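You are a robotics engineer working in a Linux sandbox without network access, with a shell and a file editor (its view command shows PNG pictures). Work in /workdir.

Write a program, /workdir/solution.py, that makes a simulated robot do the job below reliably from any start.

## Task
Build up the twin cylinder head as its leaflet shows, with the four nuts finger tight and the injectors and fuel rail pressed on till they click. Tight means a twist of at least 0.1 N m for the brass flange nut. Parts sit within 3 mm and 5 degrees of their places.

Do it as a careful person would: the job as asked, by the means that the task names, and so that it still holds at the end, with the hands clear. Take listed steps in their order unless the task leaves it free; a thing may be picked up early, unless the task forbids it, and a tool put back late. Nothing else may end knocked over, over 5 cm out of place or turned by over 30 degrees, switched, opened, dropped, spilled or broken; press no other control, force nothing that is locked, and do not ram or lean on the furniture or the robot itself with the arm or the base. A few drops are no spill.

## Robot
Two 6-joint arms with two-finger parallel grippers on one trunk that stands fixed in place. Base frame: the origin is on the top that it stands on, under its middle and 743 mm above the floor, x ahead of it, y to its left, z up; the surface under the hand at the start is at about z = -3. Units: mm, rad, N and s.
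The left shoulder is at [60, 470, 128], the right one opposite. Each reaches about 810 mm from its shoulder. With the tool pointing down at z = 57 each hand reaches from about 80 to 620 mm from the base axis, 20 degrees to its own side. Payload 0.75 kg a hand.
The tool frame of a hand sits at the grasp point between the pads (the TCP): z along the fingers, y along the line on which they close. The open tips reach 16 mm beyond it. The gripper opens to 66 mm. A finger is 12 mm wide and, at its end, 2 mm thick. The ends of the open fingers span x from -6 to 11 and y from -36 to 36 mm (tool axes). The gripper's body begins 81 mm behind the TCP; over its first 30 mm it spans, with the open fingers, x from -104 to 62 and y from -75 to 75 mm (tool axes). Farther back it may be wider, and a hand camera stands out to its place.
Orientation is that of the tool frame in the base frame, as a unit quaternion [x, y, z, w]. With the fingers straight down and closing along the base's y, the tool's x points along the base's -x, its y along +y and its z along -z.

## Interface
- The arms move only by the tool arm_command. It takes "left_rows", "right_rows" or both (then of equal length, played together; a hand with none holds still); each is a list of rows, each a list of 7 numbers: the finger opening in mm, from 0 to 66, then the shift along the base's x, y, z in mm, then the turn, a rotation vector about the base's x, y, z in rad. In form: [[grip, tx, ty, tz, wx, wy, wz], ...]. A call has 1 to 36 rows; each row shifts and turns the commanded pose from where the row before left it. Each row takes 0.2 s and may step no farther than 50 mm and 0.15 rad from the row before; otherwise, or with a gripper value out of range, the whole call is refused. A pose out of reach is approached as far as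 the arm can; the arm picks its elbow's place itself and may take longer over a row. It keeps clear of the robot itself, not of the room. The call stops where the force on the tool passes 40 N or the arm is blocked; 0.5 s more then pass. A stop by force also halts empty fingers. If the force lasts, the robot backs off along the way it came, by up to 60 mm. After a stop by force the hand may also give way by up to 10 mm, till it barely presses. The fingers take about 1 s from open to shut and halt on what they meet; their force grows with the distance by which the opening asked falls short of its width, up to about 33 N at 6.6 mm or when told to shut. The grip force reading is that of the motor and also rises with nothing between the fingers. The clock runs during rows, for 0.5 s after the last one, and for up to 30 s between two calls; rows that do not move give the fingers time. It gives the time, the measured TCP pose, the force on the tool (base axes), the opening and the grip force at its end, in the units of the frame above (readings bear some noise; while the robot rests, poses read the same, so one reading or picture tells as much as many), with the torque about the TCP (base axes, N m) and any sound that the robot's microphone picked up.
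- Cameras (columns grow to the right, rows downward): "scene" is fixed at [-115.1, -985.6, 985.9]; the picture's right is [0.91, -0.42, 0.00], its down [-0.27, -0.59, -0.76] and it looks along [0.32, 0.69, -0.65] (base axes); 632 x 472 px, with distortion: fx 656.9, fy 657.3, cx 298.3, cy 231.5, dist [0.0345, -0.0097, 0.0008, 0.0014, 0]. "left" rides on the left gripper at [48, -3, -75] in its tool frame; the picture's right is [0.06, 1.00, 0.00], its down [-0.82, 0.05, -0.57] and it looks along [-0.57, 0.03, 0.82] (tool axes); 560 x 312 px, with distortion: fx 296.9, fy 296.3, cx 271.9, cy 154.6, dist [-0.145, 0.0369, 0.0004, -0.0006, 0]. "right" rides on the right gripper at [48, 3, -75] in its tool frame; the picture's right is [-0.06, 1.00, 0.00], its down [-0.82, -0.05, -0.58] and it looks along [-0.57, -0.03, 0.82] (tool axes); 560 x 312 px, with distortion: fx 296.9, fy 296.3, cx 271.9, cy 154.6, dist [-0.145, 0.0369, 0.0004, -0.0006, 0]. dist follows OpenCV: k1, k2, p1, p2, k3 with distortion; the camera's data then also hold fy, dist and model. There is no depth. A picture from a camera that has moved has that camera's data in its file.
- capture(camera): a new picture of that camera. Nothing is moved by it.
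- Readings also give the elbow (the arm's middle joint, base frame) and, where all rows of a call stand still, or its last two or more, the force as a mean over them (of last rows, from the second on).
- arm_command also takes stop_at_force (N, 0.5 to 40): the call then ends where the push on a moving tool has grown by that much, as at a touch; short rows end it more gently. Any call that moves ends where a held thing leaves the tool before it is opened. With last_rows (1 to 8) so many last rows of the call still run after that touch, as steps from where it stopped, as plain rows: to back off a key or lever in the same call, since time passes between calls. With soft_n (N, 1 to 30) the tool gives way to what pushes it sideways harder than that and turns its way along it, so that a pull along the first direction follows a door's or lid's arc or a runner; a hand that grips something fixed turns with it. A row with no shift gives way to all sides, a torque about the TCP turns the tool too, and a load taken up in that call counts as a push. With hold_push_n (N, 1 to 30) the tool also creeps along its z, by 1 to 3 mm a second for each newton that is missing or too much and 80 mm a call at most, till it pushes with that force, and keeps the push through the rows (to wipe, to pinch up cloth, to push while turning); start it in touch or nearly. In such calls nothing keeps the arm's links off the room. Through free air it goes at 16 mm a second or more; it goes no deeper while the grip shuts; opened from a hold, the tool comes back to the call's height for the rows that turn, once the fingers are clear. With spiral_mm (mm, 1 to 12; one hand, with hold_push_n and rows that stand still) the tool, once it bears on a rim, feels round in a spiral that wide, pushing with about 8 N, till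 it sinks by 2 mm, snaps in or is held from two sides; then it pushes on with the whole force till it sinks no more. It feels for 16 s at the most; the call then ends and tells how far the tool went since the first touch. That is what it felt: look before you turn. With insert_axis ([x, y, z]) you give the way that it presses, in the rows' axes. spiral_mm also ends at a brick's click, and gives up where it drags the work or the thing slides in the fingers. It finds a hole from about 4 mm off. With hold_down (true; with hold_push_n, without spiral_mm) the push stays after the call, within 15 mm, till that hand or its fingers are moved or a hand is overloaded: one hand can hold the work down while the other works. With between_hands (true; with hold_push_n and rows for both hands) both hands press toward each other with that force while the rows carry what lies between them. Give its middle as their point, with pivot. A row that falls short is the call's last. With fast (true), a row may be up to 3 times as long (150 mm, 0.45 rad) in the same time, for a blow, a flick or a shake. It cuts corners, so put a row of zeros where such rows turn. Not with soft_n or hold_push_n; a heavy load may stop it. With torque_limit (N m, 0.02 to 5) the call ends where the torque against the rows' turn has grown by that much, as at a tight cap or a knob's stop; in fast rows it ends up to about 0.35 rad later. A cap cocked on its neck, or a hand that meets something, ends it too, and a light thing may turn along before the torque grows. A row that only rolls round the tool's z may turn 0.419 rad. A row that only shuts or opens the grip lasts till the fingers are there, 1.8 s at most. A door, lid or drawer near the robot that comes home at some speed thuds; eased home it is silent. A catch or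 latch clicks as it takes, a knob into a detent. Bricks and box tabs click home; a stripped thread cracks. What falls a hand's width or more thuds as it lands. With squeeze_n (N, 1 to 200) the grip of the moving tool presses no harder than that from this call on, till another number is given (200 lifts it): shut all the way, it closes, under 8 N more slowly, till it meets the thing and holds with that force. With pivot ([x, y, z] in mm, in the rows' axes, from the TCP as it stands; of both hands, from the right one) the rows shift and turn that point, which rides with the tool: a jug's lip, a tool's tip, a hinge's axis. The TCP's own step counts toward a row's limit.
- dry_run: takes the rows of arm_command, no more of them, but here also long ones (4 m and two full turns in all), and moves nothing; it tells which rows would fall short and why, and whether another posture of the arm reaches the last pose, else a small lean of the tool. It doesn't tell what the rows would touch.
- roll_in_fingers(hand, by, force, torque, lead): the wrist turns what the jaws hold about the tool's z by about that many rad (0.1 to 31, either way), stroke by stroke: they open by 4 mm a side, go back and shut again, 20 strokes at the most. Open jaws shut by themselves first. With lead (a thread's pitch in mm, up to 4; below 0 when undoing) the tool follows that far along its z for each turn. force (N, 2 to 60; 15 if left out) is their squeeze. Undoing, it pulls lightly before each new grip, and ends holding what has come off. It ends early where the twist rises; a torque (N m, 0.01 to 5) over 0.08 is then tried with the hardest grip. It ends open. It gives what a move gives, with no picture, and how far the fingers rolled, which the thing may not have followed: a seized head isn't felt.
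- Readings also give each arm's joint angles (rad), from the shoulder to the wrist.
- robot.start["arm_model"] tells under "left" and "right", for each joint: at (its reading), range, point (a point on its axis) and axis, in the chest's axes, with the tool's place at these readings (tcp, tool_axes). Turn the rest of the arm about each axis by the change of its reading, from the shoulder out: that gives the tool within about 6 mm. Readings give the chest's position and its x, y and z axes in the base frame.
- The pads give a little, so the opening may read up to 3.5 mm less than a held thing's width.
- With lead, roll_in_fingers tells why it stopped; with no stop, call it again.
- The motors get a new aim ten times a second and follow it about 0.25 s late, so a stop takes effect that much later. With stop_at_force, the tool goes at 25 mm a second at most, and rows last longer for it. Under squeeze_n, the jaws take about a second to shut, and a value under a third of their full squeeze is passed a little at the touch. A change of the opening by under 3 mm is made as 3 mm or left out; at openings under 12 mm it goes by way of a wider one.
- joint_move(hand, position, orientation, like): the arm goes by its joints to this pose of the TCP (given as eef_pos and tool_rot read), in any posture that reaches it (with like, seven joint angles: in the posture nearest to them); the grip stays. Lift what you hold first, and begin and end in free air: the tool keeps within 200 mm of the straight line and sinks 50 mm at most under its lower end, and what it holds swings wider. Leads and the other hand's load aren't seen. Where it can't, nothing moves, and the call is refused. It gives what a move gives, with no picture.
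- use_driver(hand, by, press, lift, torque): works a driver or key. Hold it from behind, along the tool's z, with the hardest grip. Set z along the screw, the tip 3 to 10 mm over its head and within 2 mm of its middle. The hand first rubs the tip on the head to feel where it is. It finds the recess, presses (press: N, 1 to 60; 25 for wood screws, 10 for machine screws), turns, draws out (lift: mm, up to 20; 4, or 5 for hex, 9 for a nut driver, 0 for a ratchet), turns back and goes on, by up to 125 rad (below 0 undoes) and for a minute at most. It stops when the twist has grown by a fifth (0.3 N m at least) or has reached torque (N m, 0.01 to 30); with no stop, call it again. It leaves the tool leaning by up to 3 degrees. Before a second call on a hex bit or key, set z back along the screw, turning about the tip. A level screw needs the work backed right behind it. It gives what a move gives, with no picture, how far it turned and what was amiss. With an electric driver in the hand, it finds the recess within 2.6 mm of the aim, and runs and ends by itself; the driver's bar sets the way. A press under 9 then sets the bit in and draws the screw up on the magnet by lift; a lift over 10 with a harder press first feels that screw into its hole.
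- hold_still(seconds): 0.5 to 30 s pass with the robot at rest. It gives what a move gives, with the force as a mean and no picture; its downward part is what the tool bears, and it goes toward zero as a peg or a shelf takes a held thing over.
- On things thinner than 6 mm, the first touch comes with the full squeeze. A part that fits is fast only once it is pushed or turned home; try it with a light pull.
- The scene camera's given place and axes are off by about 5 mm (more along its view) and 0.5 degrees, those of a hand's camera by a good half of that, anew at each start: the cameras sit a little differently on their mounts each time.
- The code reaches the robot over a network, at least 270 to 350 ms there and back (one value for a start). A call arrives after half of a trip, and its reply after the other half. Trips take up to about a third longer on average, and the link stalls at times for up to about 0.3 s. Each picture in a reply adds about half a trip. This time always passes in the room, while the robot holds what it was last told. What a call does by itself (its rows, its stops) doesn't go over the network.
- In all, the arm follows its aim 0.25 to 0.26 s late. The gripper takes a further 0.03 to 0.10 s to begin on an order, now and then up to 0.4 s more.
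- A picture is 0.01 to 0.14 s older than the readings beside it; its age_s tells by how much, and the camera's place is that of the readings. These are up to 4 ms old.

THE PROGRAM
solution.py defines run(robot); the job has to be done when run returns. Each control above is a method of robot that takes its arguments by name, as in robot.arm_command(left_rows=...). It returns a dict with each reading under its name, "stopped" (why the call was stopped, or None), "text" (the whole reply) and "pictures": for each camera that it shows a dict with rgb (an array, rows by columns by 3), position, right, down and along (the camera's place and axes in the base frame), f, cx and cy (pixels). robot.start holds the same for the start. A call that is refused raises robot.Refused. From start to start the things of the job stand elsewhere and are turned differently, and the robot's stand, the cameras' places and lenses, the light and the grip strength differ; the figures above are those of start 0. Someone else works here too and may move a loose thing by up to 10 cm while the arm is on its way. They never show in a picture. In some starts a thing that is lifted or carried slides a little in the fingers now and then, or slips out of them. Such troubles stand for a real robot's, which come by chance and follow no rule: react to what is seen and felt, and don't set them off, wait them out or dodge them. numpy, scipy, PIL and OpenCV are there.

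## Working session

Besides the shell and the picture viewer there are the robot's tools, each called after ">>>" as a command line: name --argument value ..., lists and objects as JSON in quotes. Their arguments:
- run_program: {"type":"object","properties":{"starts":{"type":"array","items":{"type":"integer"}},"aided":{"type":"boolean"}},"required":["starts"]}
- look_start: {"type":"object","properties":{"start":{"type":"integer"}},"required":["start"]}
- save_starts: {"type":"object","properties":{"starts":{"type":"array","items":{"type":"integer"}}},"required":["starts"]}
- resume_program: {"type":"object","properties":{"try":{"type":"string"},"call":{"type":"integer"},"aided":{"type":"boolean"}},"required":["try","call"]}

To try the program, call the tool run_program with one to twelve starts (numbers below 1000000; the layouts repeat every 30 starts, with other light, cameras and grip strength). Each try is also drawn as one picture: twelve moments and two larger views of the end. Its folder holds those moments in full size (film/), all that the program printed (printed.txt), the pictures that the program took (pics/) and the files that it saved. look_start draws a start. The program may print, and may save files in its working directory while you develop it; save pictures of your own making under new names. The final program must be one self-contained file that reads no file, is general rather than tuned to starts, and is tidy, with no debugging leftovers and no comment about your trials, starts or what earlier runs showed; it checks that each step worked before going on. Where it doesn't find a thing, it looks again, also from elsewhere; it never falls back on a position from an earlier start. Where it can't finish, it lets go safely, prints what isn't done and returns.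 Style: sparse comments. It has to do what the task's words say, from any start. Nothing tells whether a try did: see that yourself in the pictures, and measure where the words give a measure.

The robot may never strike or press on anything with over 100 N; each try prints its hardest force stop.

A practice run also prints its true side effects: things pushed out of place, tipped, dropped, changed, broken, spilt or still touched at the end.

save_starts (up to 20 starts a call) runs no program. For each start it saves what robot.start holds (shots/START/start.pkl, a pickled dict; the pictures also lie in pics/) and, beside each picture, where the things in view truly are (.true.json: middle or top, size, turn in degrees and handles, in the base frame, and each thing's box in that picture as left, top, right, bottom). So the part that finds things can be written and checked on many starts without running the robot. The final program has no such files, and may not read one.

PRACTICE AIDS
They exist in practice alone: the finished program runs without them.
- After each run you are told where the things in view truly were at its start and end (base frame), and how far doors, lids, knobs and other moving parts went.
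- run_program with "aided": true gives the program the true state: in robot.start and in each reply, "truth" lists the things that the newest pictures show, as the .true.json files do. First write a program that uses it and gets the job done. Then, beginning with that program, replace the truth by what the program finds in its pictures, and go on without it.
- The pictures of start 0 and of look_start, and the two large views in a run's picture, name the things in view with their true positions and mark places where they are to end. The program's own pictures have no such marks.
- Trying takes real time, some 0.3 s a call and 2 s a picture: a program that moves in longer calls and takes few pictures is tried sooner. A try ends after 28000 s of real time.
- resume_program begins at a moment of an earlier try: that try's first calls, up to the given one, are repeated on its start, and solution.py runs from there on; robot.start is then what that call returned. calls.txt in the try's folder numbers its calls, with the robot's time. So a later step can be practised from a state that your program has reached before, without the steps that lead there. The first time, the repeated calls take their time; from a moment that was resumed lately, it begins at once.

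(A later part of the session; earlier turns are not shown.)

```bash
cd /workdir; wc -l src/*; cat dev/full.py; cat dev/e10.py; cat dev/build.py
```

```text
   234 src/a_geom.py
   361 src/b_pic.py
   186 src/c_arm.py
   196 src/d_shape.py
   269 src/e_parts.py
   224 src/f_find.py
   207 src/g_room.py
   591 src/h_job.py
  2268 total
SC=[0]
def f1(v): return '['+' '.join(f'{x:.1f}' for x in v)+']'
def pose6(T): d=between(np.eye(4),T); return f1(d[:3])+f1(np.degrees(d[3:]))
def tru(part,frame=None):
    tr=[t for t in RB[0].truth or [] if t['name'].endswith(part.kind.name)]
    if not tr: return ''
    t=min(tr,key=lambda t:norm(t['centre']-part.middle)); return f"truth-mine {f1(t['centre']-part.middle)} tilt {t['tilt']} yaw {t['yaw']}"
def hook(cls,name,after=None,before=None):
    f=getattr(cls,name)
    def g(s,*a,**k):
        if before: before(s,*a,**k)
        try: r=f(s,*a,**k)
        except Setback as e:
            if not hasattr(e,'told'): e.told=1; D('SETBACK in',name,':',e)
            raise
        if after: after(s,r,*a,**k)
        return r
    setattr(cls,name,g)
_locate=locate
def locate(*a,**k):
    r=_locate(*a,**k); SC[0]=r[0]; return r
_look=Arm.look
def look(s):
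    p=_look(s); s.last=p; TAG('',camera=p.camera,tool=p.tool,gap=p.gap,mat=s.kin.mat,size=JOB[0].head.size if JOB[0].head.state is not None else 1); return p
Arm.look=look
def shown(j,part,tag): TAG(tag,kind=type(part.kind).__name__,pose=part.pose); return f'{likeness(part.kind.shape,[j.arm.last],part.pose):.2f}'
def hp(j,T): return f1(apply(inv(j.head.pose),T[:3,3])/j.head.size)
def save(): pickle.dump(LOG,open('log.pkl','wb'))
hook(Job,'__init__',lambda j,r,robot:(JOB.__setitem__(0,j),RB.__setitem__(0,robot)))
hook(Job,'explore',lambda j,r:(D('HEAD',f1(j.head.state*[1,1,1,57.3,100]),'pics',len(j.head.pictures),'missing',[j.missing(k) for k in j.kinds]),TAG('explored',state=j.head.state,err=[a.kin.error for a in j.arms]),keep_world(j)))
hook(Job,'install',lambda j,r,k,s:D('DONE',k.name),lambda j,k,s:D('== install',k.name,hp(j,s)))
_install=Job.install
Job.install=lambda j,k,s: any(p.done and np.array_equal(p.seat,s) for p in j.parts) or _install(j,k,s)
hook(Job,'choose',lambda j,r,k,s:D('plan',r[1].arm.hand,f'cost {r[1].cost:.0f} grip {[g is r[1].grip for g in k.grips].index(True)}','from',f1(r[0].middle),tuple(r[1].approach[:3]),'SEAT' if r[1].seats else 'stage '+f1(r[1].target[:3,3])))
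hook(Job,'seek',lambda j,r,k,n:D('seek',k.name,f1(n),'missing',j.missing(k),f1(j.parts[-1].middle),f'up {j.parts[-1].pose[2,2]:.1f}'))
hook(Job,'adopt',None,lambda j,k,found,e:j.room and D(' found',' '.join(f'{s:.2f}@{apply(T,k.shape.middle)[0]:.0f},{apply(T,k.shape.middle)[1]:.0f}/{T[2,2]:.0f}' for s,T in found[:6])))
hook(Job,'spot',lambda j,r,p,reach:D(' spot',shown(j,p,'spot'),f1(p.middle-j._m),f'z {apply(p.pose,p.kind.shape.corners)[:,2].min()-j.head.bench:.1f}',tru(p)),lambda j,p,reach:setattr(j,'_m',p.middle))
hook(Job,'pick',None,lambda j,p,m:setattr(j,'_move',m))
def felt(tag): return lambda j,r,p,*a:D(' '+tag,shown(j,p,tag),f'gap {j.arm.gap-j._move.grip.width:.1f}',pose6(j.held@j._move.grip.pose),'at',hp(j,p.pose),tru(p))
hook(Job,'feel',felt('feel')); hook(Job,'grasp',felt('grasp'))
hook(Job,'sink',lambda j,r,p,t,rise:D(' sink',r,hp(j,j.arm.pose@j.held),RB[0].reply.get(j.arm.hand+'_force','')))
_seated=locate_seated
def locate_seated(kind,picture,seat):
    s,T=_seated(kind,picture,seat); j=JOB[0]; m=shift(*kind.shape.middle); r=between(seat@m,T@m); p=Part(kind,T)
    D(' misfit',shown(j,p,'misfit'),f1(r[:3]@j.head.pose[:3,:3]),f1(np.degrees(r[3:]@j.head.pose[:3,:3])),tru(p)); return s,T
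_fallen=locate_fallen; _tumbled=locate_tumbled; TUM=[0]
def locate_tumbled(*a): TUM[0]=_tumbled(*a); return TUM[0]
def tilt(T): return f'{np.degrees(np.arccos(T[2,2].clip(-1,1))):.0f}'
def locate_fallen(kind,pictures,pose,bench):
    s,T=_fallen(kind,pictures,pose,bench); TAG('examine',kind=type(kind).__name__,pose=T,seed=pose); p=Part(kind,T)
    D(f' examine {s:.2f}/{tilt(T)} tumbled {TUM[0][0]:.2f}/{tilt(TUM[0][1])}',hp(JOB[0],shift(*p.middle)),tru(p)); return s,T
hook(Arm,'stir',lambda a,r,*F:D('  stir',a._at,hp(JOB[0],a.pose@JOB[0].held)),lambda a,*F:setattr(a,'_at',hp(JOB[0],a.pose@JOB[0].held)))
hook(Arm,'press',lambda a,r,F:D('  press',f1(F),hp(JOB[0],a.pose),'gap',a.gap))
hook(Arm,'twist',lambda a,r,ang,*x,**k:ang>0 and D('  twist',f'q6 {a.q[5]:.2f}',hp(JOB[0],a.pose),'gap',a.gap,'STOP' if r else '',[t['centre'][2] for t in RB[0].truth or [] if 'nut' in t['name'] and norm(t['centre']-a.pose[:3,3])<25]))
hook(Job,'sight_nut',lambda j,r,p:D(' sight',shown(j,p,'sight'),f1(p.pose[:3,3]-p.seat[:3,3]),f'yaw {np.degrees(np.arctan2(p.pose[1,0],p.pose[0,0]))%60:.0f}',tru(p)))
for n in ('lower','bring','start_nut','run_down','inspect','click_home','recover','travel','let_go','carry'): hook(Job,n)
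_run=run
_build=Job.build
def build(j):
    try: _build(j)
    except Setback: raise
    except Exception:
        import traceback; D('Error',traceback.format_exc()); raise
Job.build=build
def resumed(robot):
    j=restore(robot)
    if j is None: return _run(robot)
    if 'experiment' in globals(): return experiment(j)
    j.explore=lambda: None; globals()['Job']=lambda robot: j; _run(robot)
def run(robot): guarded(resumed,robot)
# practice only: lets parts fall on the way, to exercise the recovery
RNG=np.random.default_rng(int(time.time()*1000)%2**31); DROP=[0]; GIVEN=[]
CHANCE={'tappet':.3,'camshaft':.5,'cap':.45,'nut':.3,'injector':.35,'fuel rail':.5}
_bring=Job.bring
def bring(j,p,*a):
    DROP[0]=RNG.random()<CHANCE[p.kind.name]*(.25 if p.fallen else 1.3)
    try: return _bring(j,p,*a)
    finally: DROP[0]=0
Job.bring=bring
_follow=Arm.follow
def follow(a,path,*x,**k):
    if DROP[0] and len(path)>4:
        DROP[0]=0; n=int(len(path)*RNG.random()**.7)
        if n: _follow(a,path[:n])
        _follow(a,path[n:n+2],a.gap+12); a.set_grip(0)
        D('! DROP',n,'of',len(path),hp(JOB[0],a.pose)); raise Slip('it slipped out of the fingers')
    return _follow(a,path,*x,**k)
Arm.follow=follow
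_inst3=Job.install
def install(j,k,s):
    if len(GIVEN)>1: return
    try: return _inst3(j,k,s)
    except Setback as e:
        D('! GAVEUP',e)
        if j.held is not None: j.retire()
        GIVEN.append(k.name)
Job.install=install
def run_down(j,p): p.pose=j.arm.pose@inv(p.kind.grips[0].pose); j.let_go(3)
Job.run_down=run_down
import sys,glob
src=''.join(open(f).read() for f in sorted(glob.glob('/workdir/src/*.py')))
open('/workdir/dev/sol.py','w').write(src.rstrip()+'\n')
if len(sys.argv)>1:
    src+='\n'+open('/workdir/dev/wrap.py').read()+'\n'+'\n'.join(open(a).read() for a in sys.argv[1:])
open('/workdir/solution.py','w').write(src.rstrip()+'\n')
compile(src,'solution.py','exec')
```

```bash
cd /workdir; cat src/h_job.py
```

```text
# ---------------------------------------------------------------- the job

# Heading, reach and lean of the looks over the bench; roll, lean and sway of the looks at the head.
LOOKOUTS = [(1.2, 560, .55), (0.8, 570, .6), (0.35, 570, .6), (-0.1, 560, .55), (-0.3, 400, .55), (0.25, 400, .55),
            (0.8, 400, .55), (1.33, 400, .55), (1.45, 290, .4), (0.65, 290, .4), (-0.15, 290, .4)]
HEAD_VIEWS = [(2.5, .6, 0), (1.4, .3, -.3), (1.4, .7, .3), (0, .5, 0), (0, -.1, .3), (0, .1, -.3), (-1.4, .2, .2),
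              (-1.4, .7, -.2)]
CLOSE_VIEWS = grid(both(0, 0.9, 1.8, 2.7), (0, 0.25, 0.5), (HOVER, 70, 85))  # roll, lean and distance
NUDGES = np.vstack([np.zeros((2, 3)), ring(1.3, 4)])
STROKE, PITCH, FINGER_TIGHT = 5 * np.pi / 3, 1.25, 0.2
CLICK_FORCES = (10, 15, 19, 23, 26, 29, 32)


class Job:
    def __init__(self, robot):
        self.robot = robot
        self.arms = [Arm(robot, hand) for hand in SIDE]
        self.arm = self.arms[1]  # the one at work; the other is parked
        self.head = Head()
        self.kinds, self.parts, self.phantoms, self.cradled = [], [], [], []
        self.survey = self.room = None
        self.failures = []  # the moves that went wrong at the present seat
        self.held = self.sag = None  # in the tool's frame: the part in hand, and where down was when it was taken

    # -------- getting about

    def park(self):
        self.travel(self.arm.posture(self.arm.around(0.2, 280, 330), 0, 0.2), OPEN)

    def use(self, arm):
        if arm is not self.arm:
            self.park()
            self.arm = arm

    def travel(self, goal, grip=None, part=None):
        """Swing to a pose by the shortest way that keeps clear of things."""
        arm, kin = self.arm, self.arm.kin
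        q = arm.solve(goal) if alike(arm.pose, goal, 50, 0.5) else kin.solve(goal)
        path = arm.swing([q])
        if self.room:
            load = finger_points(max(arm.gap, grip or 0))
            if part:
                load = np.vstack([load, apply(self.held, part.kind.shape.corners[::3])])
            ways = [arm.swing([kin.raised(arm.q, height, reach), kin.raised(q, height, reach), q], 0.7 if part else 1)
                    for height, reach in itertools.product((0, 130, 180, 230, 300), (600, 420))]
            poses = [np.array([kin.read_pose(q + kin.error[kin.joint_rows]) for q in [arm.q] + way]) for way in ways]
            costs = [len(way) + self.room.way_cost(way, load) for way in poses]
            path = ways[np.argmin(np.add(costs, [max(map(kin.hemmed, way)) for way in ways]))]
        arm.follow(path, grip)

    # -------- finding things

    def view_head(self):
        arm, pictures = self.arm, []
        for roll, lean, sway in HEAD_VIEWS:
            for extra in np.arange(0, 0.8, 0.1):
                posture = arm.posture(self.head.at(-10)[:3, 3], roll, lean + extra, sway)
                views = [arm.view(posture, distance, 0.42) for distance in range(170, 400, 10)]
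                view = next((view for view in views if view[2, 3] > 190), None)
                if view is not None and arm.kin.strain(view) < np.inf and abs(arm.kin.solve(view)[5] - roll) < 1.5:
                    self.travel(view)
                    pictures.append(arm.look())
                    if self.head.observe(pictures[-1], search=True):
                        self.head.adjust()
                    break
        return pictures

    def explore(self):
        """Look over the bench with both hands, calibrate the arms on the head and find the parts."""
        head, seen = self.head, []
        for arm, lookouts in zip(self.arms, (LOOKOUTS, LOOKOUTS[::-1])):
            self.use(arm)
            pictures = [Picture(self.robot.start["pictures"][arm.hand], arm.kin)]
            for heading, reach, lean in lookouts:
                self.travel(arm.posture(arm.around(heading, reach, 330), 2.85, lean))
                pictures.append(arm.look())
            spots = grid(np.arange(100, 520, 15), np.arange(-500, 320, 15), [0])
            arm.kin.mat = np.median(np.vstack([sample(p.smooth, p.project(spots))[p.sees(spots)] for p in pictures]), 0)
            head.tips[arm.kin] = pictures[0], finger_tips(pictures)
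            for heading, reach, roll in itertools.product((0.9, 1.2), (520, 430), (2.0, 0.0)):
                if any([head.observe(picture, search=True) for picture in pictures]):
                    break
                self.travel(arm.posture(arm.around(heading, reach, 290), roll, 0.45))
                pictures.append(arm.look())
            if head.state is None:
                raise Setback("the cylinder head wasn't found")
            head.adjust(4)
            self.travel(arm.posture(arm.around(1.0, 400, 330), 2.85, 0.3))
            pictures += self.view_head()
            self.travel(arm.posture(arm.around(1.0, 400, 330), -1, 0.3))
            seen += pictures
            head.recheck(seen)
        self.survey = Survey(head, seen)
        self.kinds = [kind(head.size) for kind in (Tappet, Camshaft, Cap, Nut, Injector, Rail)]
        for kind in self.kinds:
            for pose in self.likely(kind, self.survey.find(kind, kind.rests[:kind.usual_rests]), kind.enough):
                self.parts.append(Part(kind, pose))
        self.cradled = solids_of(part for part in self.parts if part.middle[2] > head.bench + 30)
        self.map_room()

    def map_room(self):
        self.room = Room(self.survey, self.parts, [arm.kin.shoulder for arm in self.arms])

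    def missing(self, kind):
        return len(kind.seats) - sum(part.kind is kind for part in self.parts)

    def likely(self, kind, found, enough):
        """The poses of the best finds that aren't known parts, for as long as any part is missing."""
        def belief(fit):
            return fit[0] * 0.7 ** sum(norm(apply(fit[1], kind.shape.middle) - spot) < 15 for spot in self.phantoms)

        for fit in sorted(found, key=belief, reverse=True):
            apart = all(norm(apply(fit[1], kind.shape.middle) - part.middle) > 15 for part in self.parts)
            if self.missing(kind) and belief(fit) > enough and apart:
                yield fit[1]

    def adopt(self, kind, found):
        """Take those finds for the missing parts that a close look bears out; True once none is missing."""
        for pose in itertools.islice(self.likely(kind, found, 0.6 * kind.enough), self.missing(kind) + 1):
            self.parts.append(Part(kind, pose, True))
                self.examine(self.parts[-1])
        return not self.missing(kind)

    def seek(self, kind, near):
        """Look for missing parts from where the spot is best seen, then from everywhere else."""
        spots = np.r_[near[:2], self.head.bench] + np.vstack([ring(radius, 8) for radius in (20, 60, 100)])
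        lookouts, wanted = [p for p in self.survey.pictures if p.tool[2, 3] > 250], np.ones(len(spots))
        pictures, changes = [], []
        for count in 4, 5, len(lookouts) - 9:
            batch = []
            for _ in range(count):
                batch.append(max(lookouts, key=lambda p: wanted @ p.sees(spots)))
                lookouts.remove(batch[-1])
                wanted *= 1 - 0.6 * batch[-1].sees(spots)
            self.room.update(self.parts)
            for arm in sorted(self.arms, key=lambda arm: arm is not self.arm):
                for lookout in (p for p in self.survey.pictures if p in batch and p.kin is arm.kin):
                    self.use(arm)
                    self.travel(lookout.tool, OPEN)
                    pictures.append(arm.look().without(solids_of(self.parts)))
                    changes.append(pictures[-1].without(self.cradled).changes(lookout, self.head.bench + 20))
            survey = Survey(self.head, changes)
            if self.adopt(kind, survey.find(kind, kind.rests)) or self.adopt(kind, survey.find_tumbled(kind)):
                return
        self.adopt(kind, Survey(self.head, pictures).find(kind, kind.rests))

    def look_at(self, part, other=None):
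        """A close picture of a part; if there is another one, by the same hand and from well aside of that."""
        top, options = np.r_[part.middle[:2], apply(part.pose, part.kind.shape.corners)[:, 2].max()], []
        self.room.update(self.parts)
        for arm in [self.arm] if other else self.arms:
            views = np.array([arm.posture(top, roll, lean) @ shift(z=-back) for roll, lean, back in CLOSE_VIEWS])
            eyes = scatter(views, arm.kin.mount[None, :3, 3])[:, 0]
            costs = arm.kin.strain(views) + self.room.air_costs(views, finger_points(arm.gap)) + norm(eyes - top) / 20
            costs += 10 * unit(eyes - top) @ unit(other.eye - top) if other else arm is not self.arm
            costs -= [2 * self.survey.unhidden(top + ring(10, 12), eye).sum() for eye in eyes]
            options += [(-cost - arm.kin.hemmed(arm.kin.solve(view, 1)), arm, view)
                        for cost, view in zip(costs, views) if cost < np.inf]
        if not options:
            self.lose(part)
        _, arm, view = best_of(options)
        self.use(arm)
        self.travel(view)
        return arm.look()

    def examine(self, part):
        """See how a part lies that has fallen or toppled."""
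        first, known = self.look_at(part), solids_of(other for other in self.parts if other is not part)
        pictures = [picture.without(known) for picture in (first, self.look_at(part, first))]
        score, pose = locate_fallen(part.kind, pictures, part.pose, self.head.bench)
        if score < 0.8 * max(part.kind.enough, 0.35):
            self.lose(part)
        part.pose = pose

    def lose(self, part):
        self.parts.remove(part)
        self.phantoms.append(part.middle)
        raise Gone("it wasn't where it should be")

    def spot(self, part, reach):
        """Measure a lying part from where the hand is."""
        kind = part.kind
        round_ = kind.symmetry > 6 and abs(part.pose[2, 2]) > 0.9
        yaws = [0] if round_ else np.array(both(0, 3, 6) if reach > 8 else both(0, 1.5)) / kind.shape.radius
        pictures = [self.arm.look()]
        score, pose = locate(kind, pictures, [part.turned(yaw) for yaw in yaws], reach)
        if score < kind.enough * (0.75 if reach > 8 else 0.4):
            self.lose(part)
        part.pose = kind.polish(pictures, kind.orient(pictures, pose))

    # -------- picking up and putting down

    def feel(self, part):
        """See how the part sits in the fingers by now."""
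        if self.arm.gap < 6:
            raise Slip("it slipped out of the fingers")
        picture = self.arm.look()
        part.pose = locate_held(part.kind.shape, picture, picture.tool @ self.held, self.sag)
        self.held = inv(picture.tool) @ part.pose

    def check_hold(self, part, grip, overlap):
        self.feel(part)
        slide = between(np.eye(4), self.held @ grip.pose)
        if slide[2] > overlap or norm(slide[:3]) > 12 or norm(slide[3:]) > 0.4:
            raise Setback("it slid too far in the fingers")

    def grasp(self, part, tool, grip):
        arm, kind = self.arm, part.kind
        arm.set_grip(0)
        # The fingers bring it into line between them; along them it stays as it lay.
        offset = (inv(arm.pose) @ tool)[:3, 3] * [1, 0, 1]
        picture = arm.look()
        pose = locate_gripped(kind.shape, picture, picture.tool @ shift(*offset) @ inv(grip.pose))
        square = -4 < arm.gap - grip.width < 2.5 and likeness(kind.shape, [picture], pose) > 0.12
        if not square or (grip.shallow and offset[2] > 2):
            arm.set_grip(grip.width + 2 * PLAY)
            raise Setback("the fingers didn't close on it squarely")
        part.pose = kind.polish([picture], pose)
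        self.held, self.sag = inv(picture.tool) @ part.pose, -picture.tool[2, :3]
        arm.bear(kind.weight)

    def pick(self, part, move):
        """Take the part up; False if it lies so much otherwise than thought that the move needs planning again."""
        arm, planned = self.arm, move.source @ move.grip.pose @ shift(y=move.approach.aside)
        hand = inv(part.pose) @ planned
        self.travel(planned @ shift(z=-HOVER), move.grip.width + 30)
        self.spot(part, 16)
        if not alike(planned, part.pose @ hand, 5, 0.15):
            return False
        arm.glide(part.pose @ hand @ shift(z=-NEAR), grip=move.grip.width + 2 * move.approach.play)
        self.spot(part, 4)
        if not alike(planned, part.pose @ hand, 12, 0.5):
            return False
        tool = part.pose @ hand
        arm.settle(tool @ shift(z=-NEAR), 1.5, 3)
        ready = tool @ shift(z=-2.5 * move.grip.shallow)
        for short in 1.5, 0, -1:
            arm.glide(ready @ shift(z=-short), 8, free=False)
            if norm(between(arm.pose, ready)[:3]) < 5:
                break
        else:
            raise Setback("the fingers didn't get round it")
        arm.settle(ready, 0.8, 1 + move.grip.shallow)
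        if move.grip.shallow:
            arm.glide(tool @ shift(z=0.7), 2, free=False)
        self.grasp(part, tool, move.grip)
        lifted = arm.kin.lifted(arm.pose)
        for _ in range(4):
            arm.glide(lifted, 8)
            if arm.pose[2, 3] > lifted[2, 3] - 8:
                return True
        raise Setback("it couldn't be lifted")

    def bring(self, part, move, target, rise):
        """Carry the part to over a target and see that it still sits well in the fingers."""
        part.clicks = sum(arm.clicks for arm in self.arms)
        if part.kind.weight:
            self.check_hold(part, move.grip, 2.5 if move.grip.shallow else 12)
        self.travel(shift(z=rise + 25) @ target @ inv(self.held), part=part)
        self.check_hold(part, move.grip, 12)

    def sink(self, part, target, rise):
        """Work the part down from rise over a target, a little at a time; False where it stays caught."""
        def offset():
            return apply(arm.pose @ self.held - target, part.kind.shape.middle)

        arm, height, stalls, caught = self.arm, rise + 1, 0, False
        while stalls < 2:
            base = target @ inv(self.held) if height > rise - 4 else shift(z=-height) @ arm.pose
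            wanted = max(height - (4 if caught else 7), -1 - 2 * stalls)
            arm.glide(shift(z=wanted) @ base, 3, free=False)
            caught = offset()[2] > max(wanted + 2.5, 3)
            if caught and offset()[2] > part.kind.stir_above:
                arm.stir(*np.multiply(part.kind.stir, 1 + 0.4 * stalls))
            if offset()[2] < 3:
                self.feel(part)
            last, height = height, offset()[2]
            if norm(offset()[:2]) > 5:
                return False
            if height < 3:
                return True
            stalls += height > last - 1.5
        if isinstance(part.kind, Rail):
            # Its cups bind on the injectors unless it is free to find its own way.
            arm.set_grip(arm.gap + 5)
            arm.glide(target @ inv(self.held), 3, free=False)
            if offset()[2] < 4.5:
                return True
            arm.set_grip(0)
        return False

    def lower(self, part, move):
        """Set the part into its place on the head; where it catches, try again a little beside."""
        arm, rise = self.arm, part.kind.entry - part.kind.release
        self.bring(part, move, move.target, rise)
        for nudge in [NUDGES[0], *np.roll(NUDGES[1:], -len(self.failures), 0)][:part.kind.tries]:
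            goal = shift(*nudge) @ move.target @ inv(self.held)
            arm.glide(shift(z=rise + 5) @ goal, 10)
            arm.settle(shift(z=rise + 4) @ goal, 0.5, 2)
            if self.sink(part, shift(*nudge) @ move.target, rise):
                part.pose = move.target
                return
            arm.glide(shift(z=rise + 6) @ goal, 6, free=False)
            self.feel(part)
        raise Setback("it wouldn't go into its place")

    def let_go(self, play):
        arm = self.arm
        self.held = None
        if arm.payload:
            arm.bear(0)
            arm.relax()
        arm.set_grip(arm.gap + 2 * play + 1.5)
        arm.glide(arm.pose @ shift(z=-NEAR), 8)
        away = [shift(z=up) @ arm.pose @ shift(z=NEAR - HOVER + up) for up in (0, 15, HOVER - NEAR)]
        arm.glide(next((pose for pose in away if arm.kin.strain(pose) < np.inf), away[0]), grip=arm.grip + 16)

    def put_down(self, part, target):
        self.arm.glide(shift(z=4) @ target @ inv(self.held), 10)
        self.arm.glide(target @ inv(self.held), 2, free=False)
        part.pose = target
        self.let_go(part.kind.play)
        if part.fallen:
            self.examine(part)

    def hover(self, tools, grip):
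        """Go to over whichever of these tool poses an arm reaches best, and return that one."""
        tools = np.array(tools)
        costs = np.array([arm.kin.strain(tools) + (arm is not self.arm) for arm in self.arms])
        a, t = np.unravel_index(costs.argmin(), costs.shape)
        self.use(self.arms[a])
        self.travel(tools[t] @ shift(z=-40), grip)
        return tools[t]

    def inspect(self, part, seat, leniency=1):
        """See that a part which was let go over its seat sits in it."""
        kind, middle = part.kind, shift(*part.kind.shape.middle)
        twin = min(seat @ kind.twins, key=lambda twin: norm(between(twin, part.pose)[3:]))
        first = self.arm.look()
        score, part.pose = locate_seated(kind, [first, self.look_at(part, first)], twin)
        miss, part.seat = between(twin @ middle, part.pose @ middle), None
        if score < kind.enough_seated:
            self.lose(part)
        if norm(miss[:3]) > 4.5 or norm(miss[3:5 if kind.symmetry > 2 else 6]) > kind.askew * leniency:
            raise Setback("it doesn't sit right")
        part.seat = seat

    # -------- clicking home

    def clicked(self, part):
        return sum(arm.clicks for arm in self.arms) > part.clicks

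    def press_till_click(self, part):
        for force in CLICK_FORCES:
            if self.clicked(part) or self.arm.press(-force * EZ):
                break
        self.arm.relax()

    def fingertips_on(self, kind, seat):
        """Poses of the shut hand on the top of a seated part."""
        top = seat @ shift(z=kind.shape.corners[:, 2].max() + kind.release)
        return [top @ turn(2, yaw) @ DOWN @ shift(-TIP_X, 0, -TIP_Z) for yaw in both(QUARTER)]

    def click_home(self, part):
        for _ in range(2):
            if self.clicked(part):
                return
            tool = self.hover(self.fingertips_on(part.kind, part.seat), 0)
            arm = self.arm
            arm.glide(shift(z=7) @ tool)
            arm.settle(shift(z=6) @ tool, 1, 2)
            arm.glide(shift(z=-3) @ tool, 3, free=False)
            self.press_till_click(part)
            arm.glide(arm.pose @ shift(z=-NEAR), 8, free=False)
            arm.glide(arm.pose @ shift(z=NEAR - HOVER), grip=45)
            self.inspect(part, part.seat)
        if not self.clicked(part):
            part.seat = None
            raise Setback("it didn't click")

    # -------- nuts

    def over_stud(self, seat, arm):
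        """Poses of a nut on the tip of its stud with the wrist wound back, upright or leaned a little for reach."""
        point = seat[:3, 3] + self.head.size * Nut.entry * EZ
        return [arm.posture(point, -arm.kin.side * STROKE / 2, lean) @ DOWN for lean in (0, 0.025, 0.05, 0.075)]

    def stud_top(self, kind, seat):
        tops = np.array(self.over_stud(seat, self.arm))
        return tops[np.argmin(self.arm.kin.strain(shift(z=6) @ tops @ kind.grips[0].pose) + np.arange(len(tops)))]

    def start_nut(self, part, move, seat):
        """Set the nut on its stud and turn it till a light pull shows that the thread has taken."""
        arm, top = self.arm, self.stud_top(part.kind, seat)
        self.bring(part, move, top @ DOWN @ shift(*-self.held[:3, 3]) @ self.held, 0)
        for nudge in NUDGES:
            goal = top @ DOWN
            goal[:3, 3] += nudge - goal[:3, :3] @ self.held[:3, 3]
            arm.glide(shift(z=5) @ goal, 10)
            arm.settle(shift(z=4) @ goal, 0.5, 2)
            arm.glide(shift(z=-2) @ goal, 2, free=False)
            if not arm.twist(STROKE, 1.0, torque_limit=FINGER_TIGHT):
                low = arm.pose[2, 3]
                for _ in range(2):
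                    arm.press(5 * EZ)
                if arm.pose[2, 3] < low + 2:
                    arm.relax()
                    part.seat, self.held = seat, None
                    return
                arm.glide(shift(z=8) @ arm.pose)
            arm.twist(arm.kin.side * (arm.kin.solve(goal)[5] - arm.aim[5]))
            self.feel(part)
        raise Setback("the thread didn't take")

    def sight_nut(self, part):
        """See how far down its stud the nut is, and how it is turned."""
        kind = part.kind
        poses = [part.seat @ shift(z=z) @ turn(2, yaw)
                 for z in np.arange(0, kind.entry + 1, 2) for yaw in np.arange(6) * np.pi / 18]
        score, part.pose = locate(kind, [self.arm.look()], poses, 1.5, (0.6, 0.6, 1.5, 0.01, 0.01, 0.1))
        if score < kind.enough:
            self.lose(part)

    def run_down(self, part):
        """Turn a started nut, stroke by stroke, till it is finger tight twice over."""
        arm, grip, top, tight = self.arm, part.kind.grips[0], self.stud_top(part.kind, part.seat), 0
        for _ in range(16):
            arm.set_grip(grip.width + 2 * PLAY)
            if tight:
                arm.glide(shift(z=14) @ arm.pose)
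            arm.twist(-STROKE / 2 - arm.kin.side * arm.q[5])
            self.sight_nut(part)
            yaw = (between(top, part.pose)[5] + 0.8) % (np.pi / 3) - 0.8
            # Spinning needs the nut on the wrist's axis; tightening needs it in the middle of the pads.
            tool = top @ turn(2, yaw)
            tool[:3, 3] = part.pose[:3, 3]
            tool = tool @ grip.pose @ shift(-TIP_X * tight)
            if arm.pose[2, 3] > tool[2, 3] + 8:
                arm.glide(shift(z=11) @ tool)
                arm.glide(shift(z=1) @ tool, 6, free=False)
            arm.settle(tool, 0.8, 1.0)
            arm.set_grip(0)
            try:
                angle = 1.5 if tight else STROKE / 2 - arm.kin.side * arm.q[5]
                feed = PITCH * self.head.size * angle / (2 * np.pi)
                stopped = arm.twist(angle, feed, 0.1 if tight else 0.41, torque_limit=FINGER_TIGHT) or ""
                tight = tight + 1 if "torque" in stopped else int(bool(stopped))
            except Slip:
                tight = 1
            if tight == 2 and part.pose[2, 3] < part.seat[2, 3] + 3:
                return self.let_go(part.kind.play)
            tight = min(tight, 1)
        if part.pose[2, 3] > top[2, 3] - 2:
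            part.seat = None
        raise Setback("it didn't come tight")

    # -------- step by step

    def choose(self, kind, seat):
        """The loose part that is best brought to a seat, and its next move."""
        goals, perches = [shift(z=kind.release) @ seat], []
        if isinstance(kind, Nut):
            goals = [top for arm in self.arms for top in self.over_stud(seat, arm)]
        if isinstance(kind, Injector):
            perches = [goals[0] @ turn(2, yaw) for yaw in np.arange(1, 24) * np.pi / 12]
        options = []
        for part in self.parts:
            if part.kind is kind and part.seat is None:
                self.room.update([other for other in self.parts if other is not part])
                move = self.room.plan(self.arms, part, goals, perches, self.failures)
                at_seat = norm(part.middle - apply(seat, kind.shape.middle)) < 30
                options.append((move.cost + (move.arm is not self.arm) - 1000 * at_seat, len(options), part, move))
        if not options or min(options)[0] == np.inf:
            raise Setback("it is out of reach" if options else "it wasn't found")
        return min(options)[2:]

    def carry(self, part, move, seat):
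        """Make one move with a part: to its seat, or to where it can be gripped anew."""
        self.room.update(self.parts)
        self.use(move.arm)
        if not self.pick(part, move):
            return
        self.room.update([other for other in self.parts if other is not part])
        if norm(move.target[:2, 3] - seat[:2, 3]) > 1:
            self.bring(part, move, move.target, 0)
            self.put_down(part, move.target)
        elif isinstance(part.kind, Nut):
            self.start_nut(part, move, seat)
        else:
            self.lower(part, move)
            if isinstance(part.kind, Injector) and move.seats:
                self.press_till_click(part)
            if isinstance(part.kind, Camshaft):
                self.arm.press(-8 * EZ)  # let go on a bearing's flank, it would roll
            self.let_go(part.kind.play)
            if move.seats:
                self.inspect(part, seat, 1 + len(self.failures) // 3)

    def fasten(self, part):
        self.room.update(self.parts)
        if isinstance(part.kind, Nut):
            self.run_down(part)
        if isinstance(part.kind, (Injector, Rail)):
            self.click_home(part)
        part.done = True

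    def recover(self, part, move, seat, slipped):
        """Put back what is still in hand, get clear, and see whether what fell has gone into its seat."""
        arm = self.arm
        arm.relax()
        if self.held is None:
            return self.let_go(part.kind.play)
        if not slipped:
            arm.glide(shift(z=25) @ arm.pose, 8, free=False)
            self.travel(arm.kin.lifted(move.source @ inv(self.held)), part=part)
            return self.put_down(part, move.source)
        part.pose = arm.pose @ self.held
        self.let_go(part.kind.play)
        if norm(part.pose[:2, 3] - seat[:2, 3]) < 15:
            self.hover(self.fingertips_on(part.kind, seat), 45)
            part.seat = seat
            if not isinstance(part.kind, Nut):
                self.inspect(part, seat)
        elif norm(part.pose[:3, 3] - move.source[:3, 3]) < 50:
            part.pose = move.source
        else:
            self.parts.remove(part)

    def install(self, kind, seat):
        """Fill one seat, starting over after a setback."""
        near, troubles, self.failures = seat[:3, 3], ["it kept moving"], []
        for _ in range(40):
            part, move = next((part for part in self.parts if np.array_equal(part.seat, seat)), None), None
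            try:
                if not part:
                    if self.missing(kind):
                        self.seek(kind, near)
                    part, move = self.choose(kind, seat)
                    self.carry(part, move, seat)
                if part.seat is not None:
                    return self.fasten(part)
            except Setback as setback:
                near, slipped = self.arm.pose[:3, 3], isinstance(setback, Slip)
                troubles.append(setback)
                if move and not slipped:
                    self.failures.append(move)
                for _ in range(3 if part else 0):
                    try:
                        self.recover(part, move, seat, slipped)
                    except Setback as further:
                        slipped = isinstance(further, Slip)
                    if self.held is None:
                        break
                if len(troubles) > 12 or self.held is not None:
                    break
        raise Setback(f"{kind.name}: {troubles[-1]}")

    def build(self):
        self.explore()
        for kind in self.kinds:
            # The seats farthest from where the parts lie come first, so that no hand reaches over a fitted one.
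            side = sum(part.middle[1] for part in self.parts if part.kind is kind)
            for seat in sorted(kind.seats, key=lambda seat: side * seat[1, 3]):
                self.install(kind, self.head.pose @ seat)

    def retire(self):
        """Set down whatever is still in hand, and get out of the way."""
        arm, height = self.arm, np.inf
        if self.held is not None:
            arm.relax()
            while arm.pose[2, 3] < height - 4:
                height = arm.pose[2, 3]
                arm.glide(shift(z=-10) @ arm.pose, 3, free=False)
            self.let_go(PLAY)
        self.park()

    def undone(self):
        counts = [(kind, sum(part.kind is kind and part.done for part in self.parts)) for kind in self.kinds]
        return [f"{len(kind.seats) - done} x {kind.name}" for kind, done in counts if done < len(kind.seats)]


def run(robot):
    job = Job(robot)
    try:
        job.build()
        print("The cylinder head is built up.")
    except Exception as trouble:
        print(f"Stopped ({trouble}). Not fitted: {', '.join(job.undone()) or 'all parts'}.")
    with contextlib.suppress(Setback, robot.Refused):
        job.retire()
```

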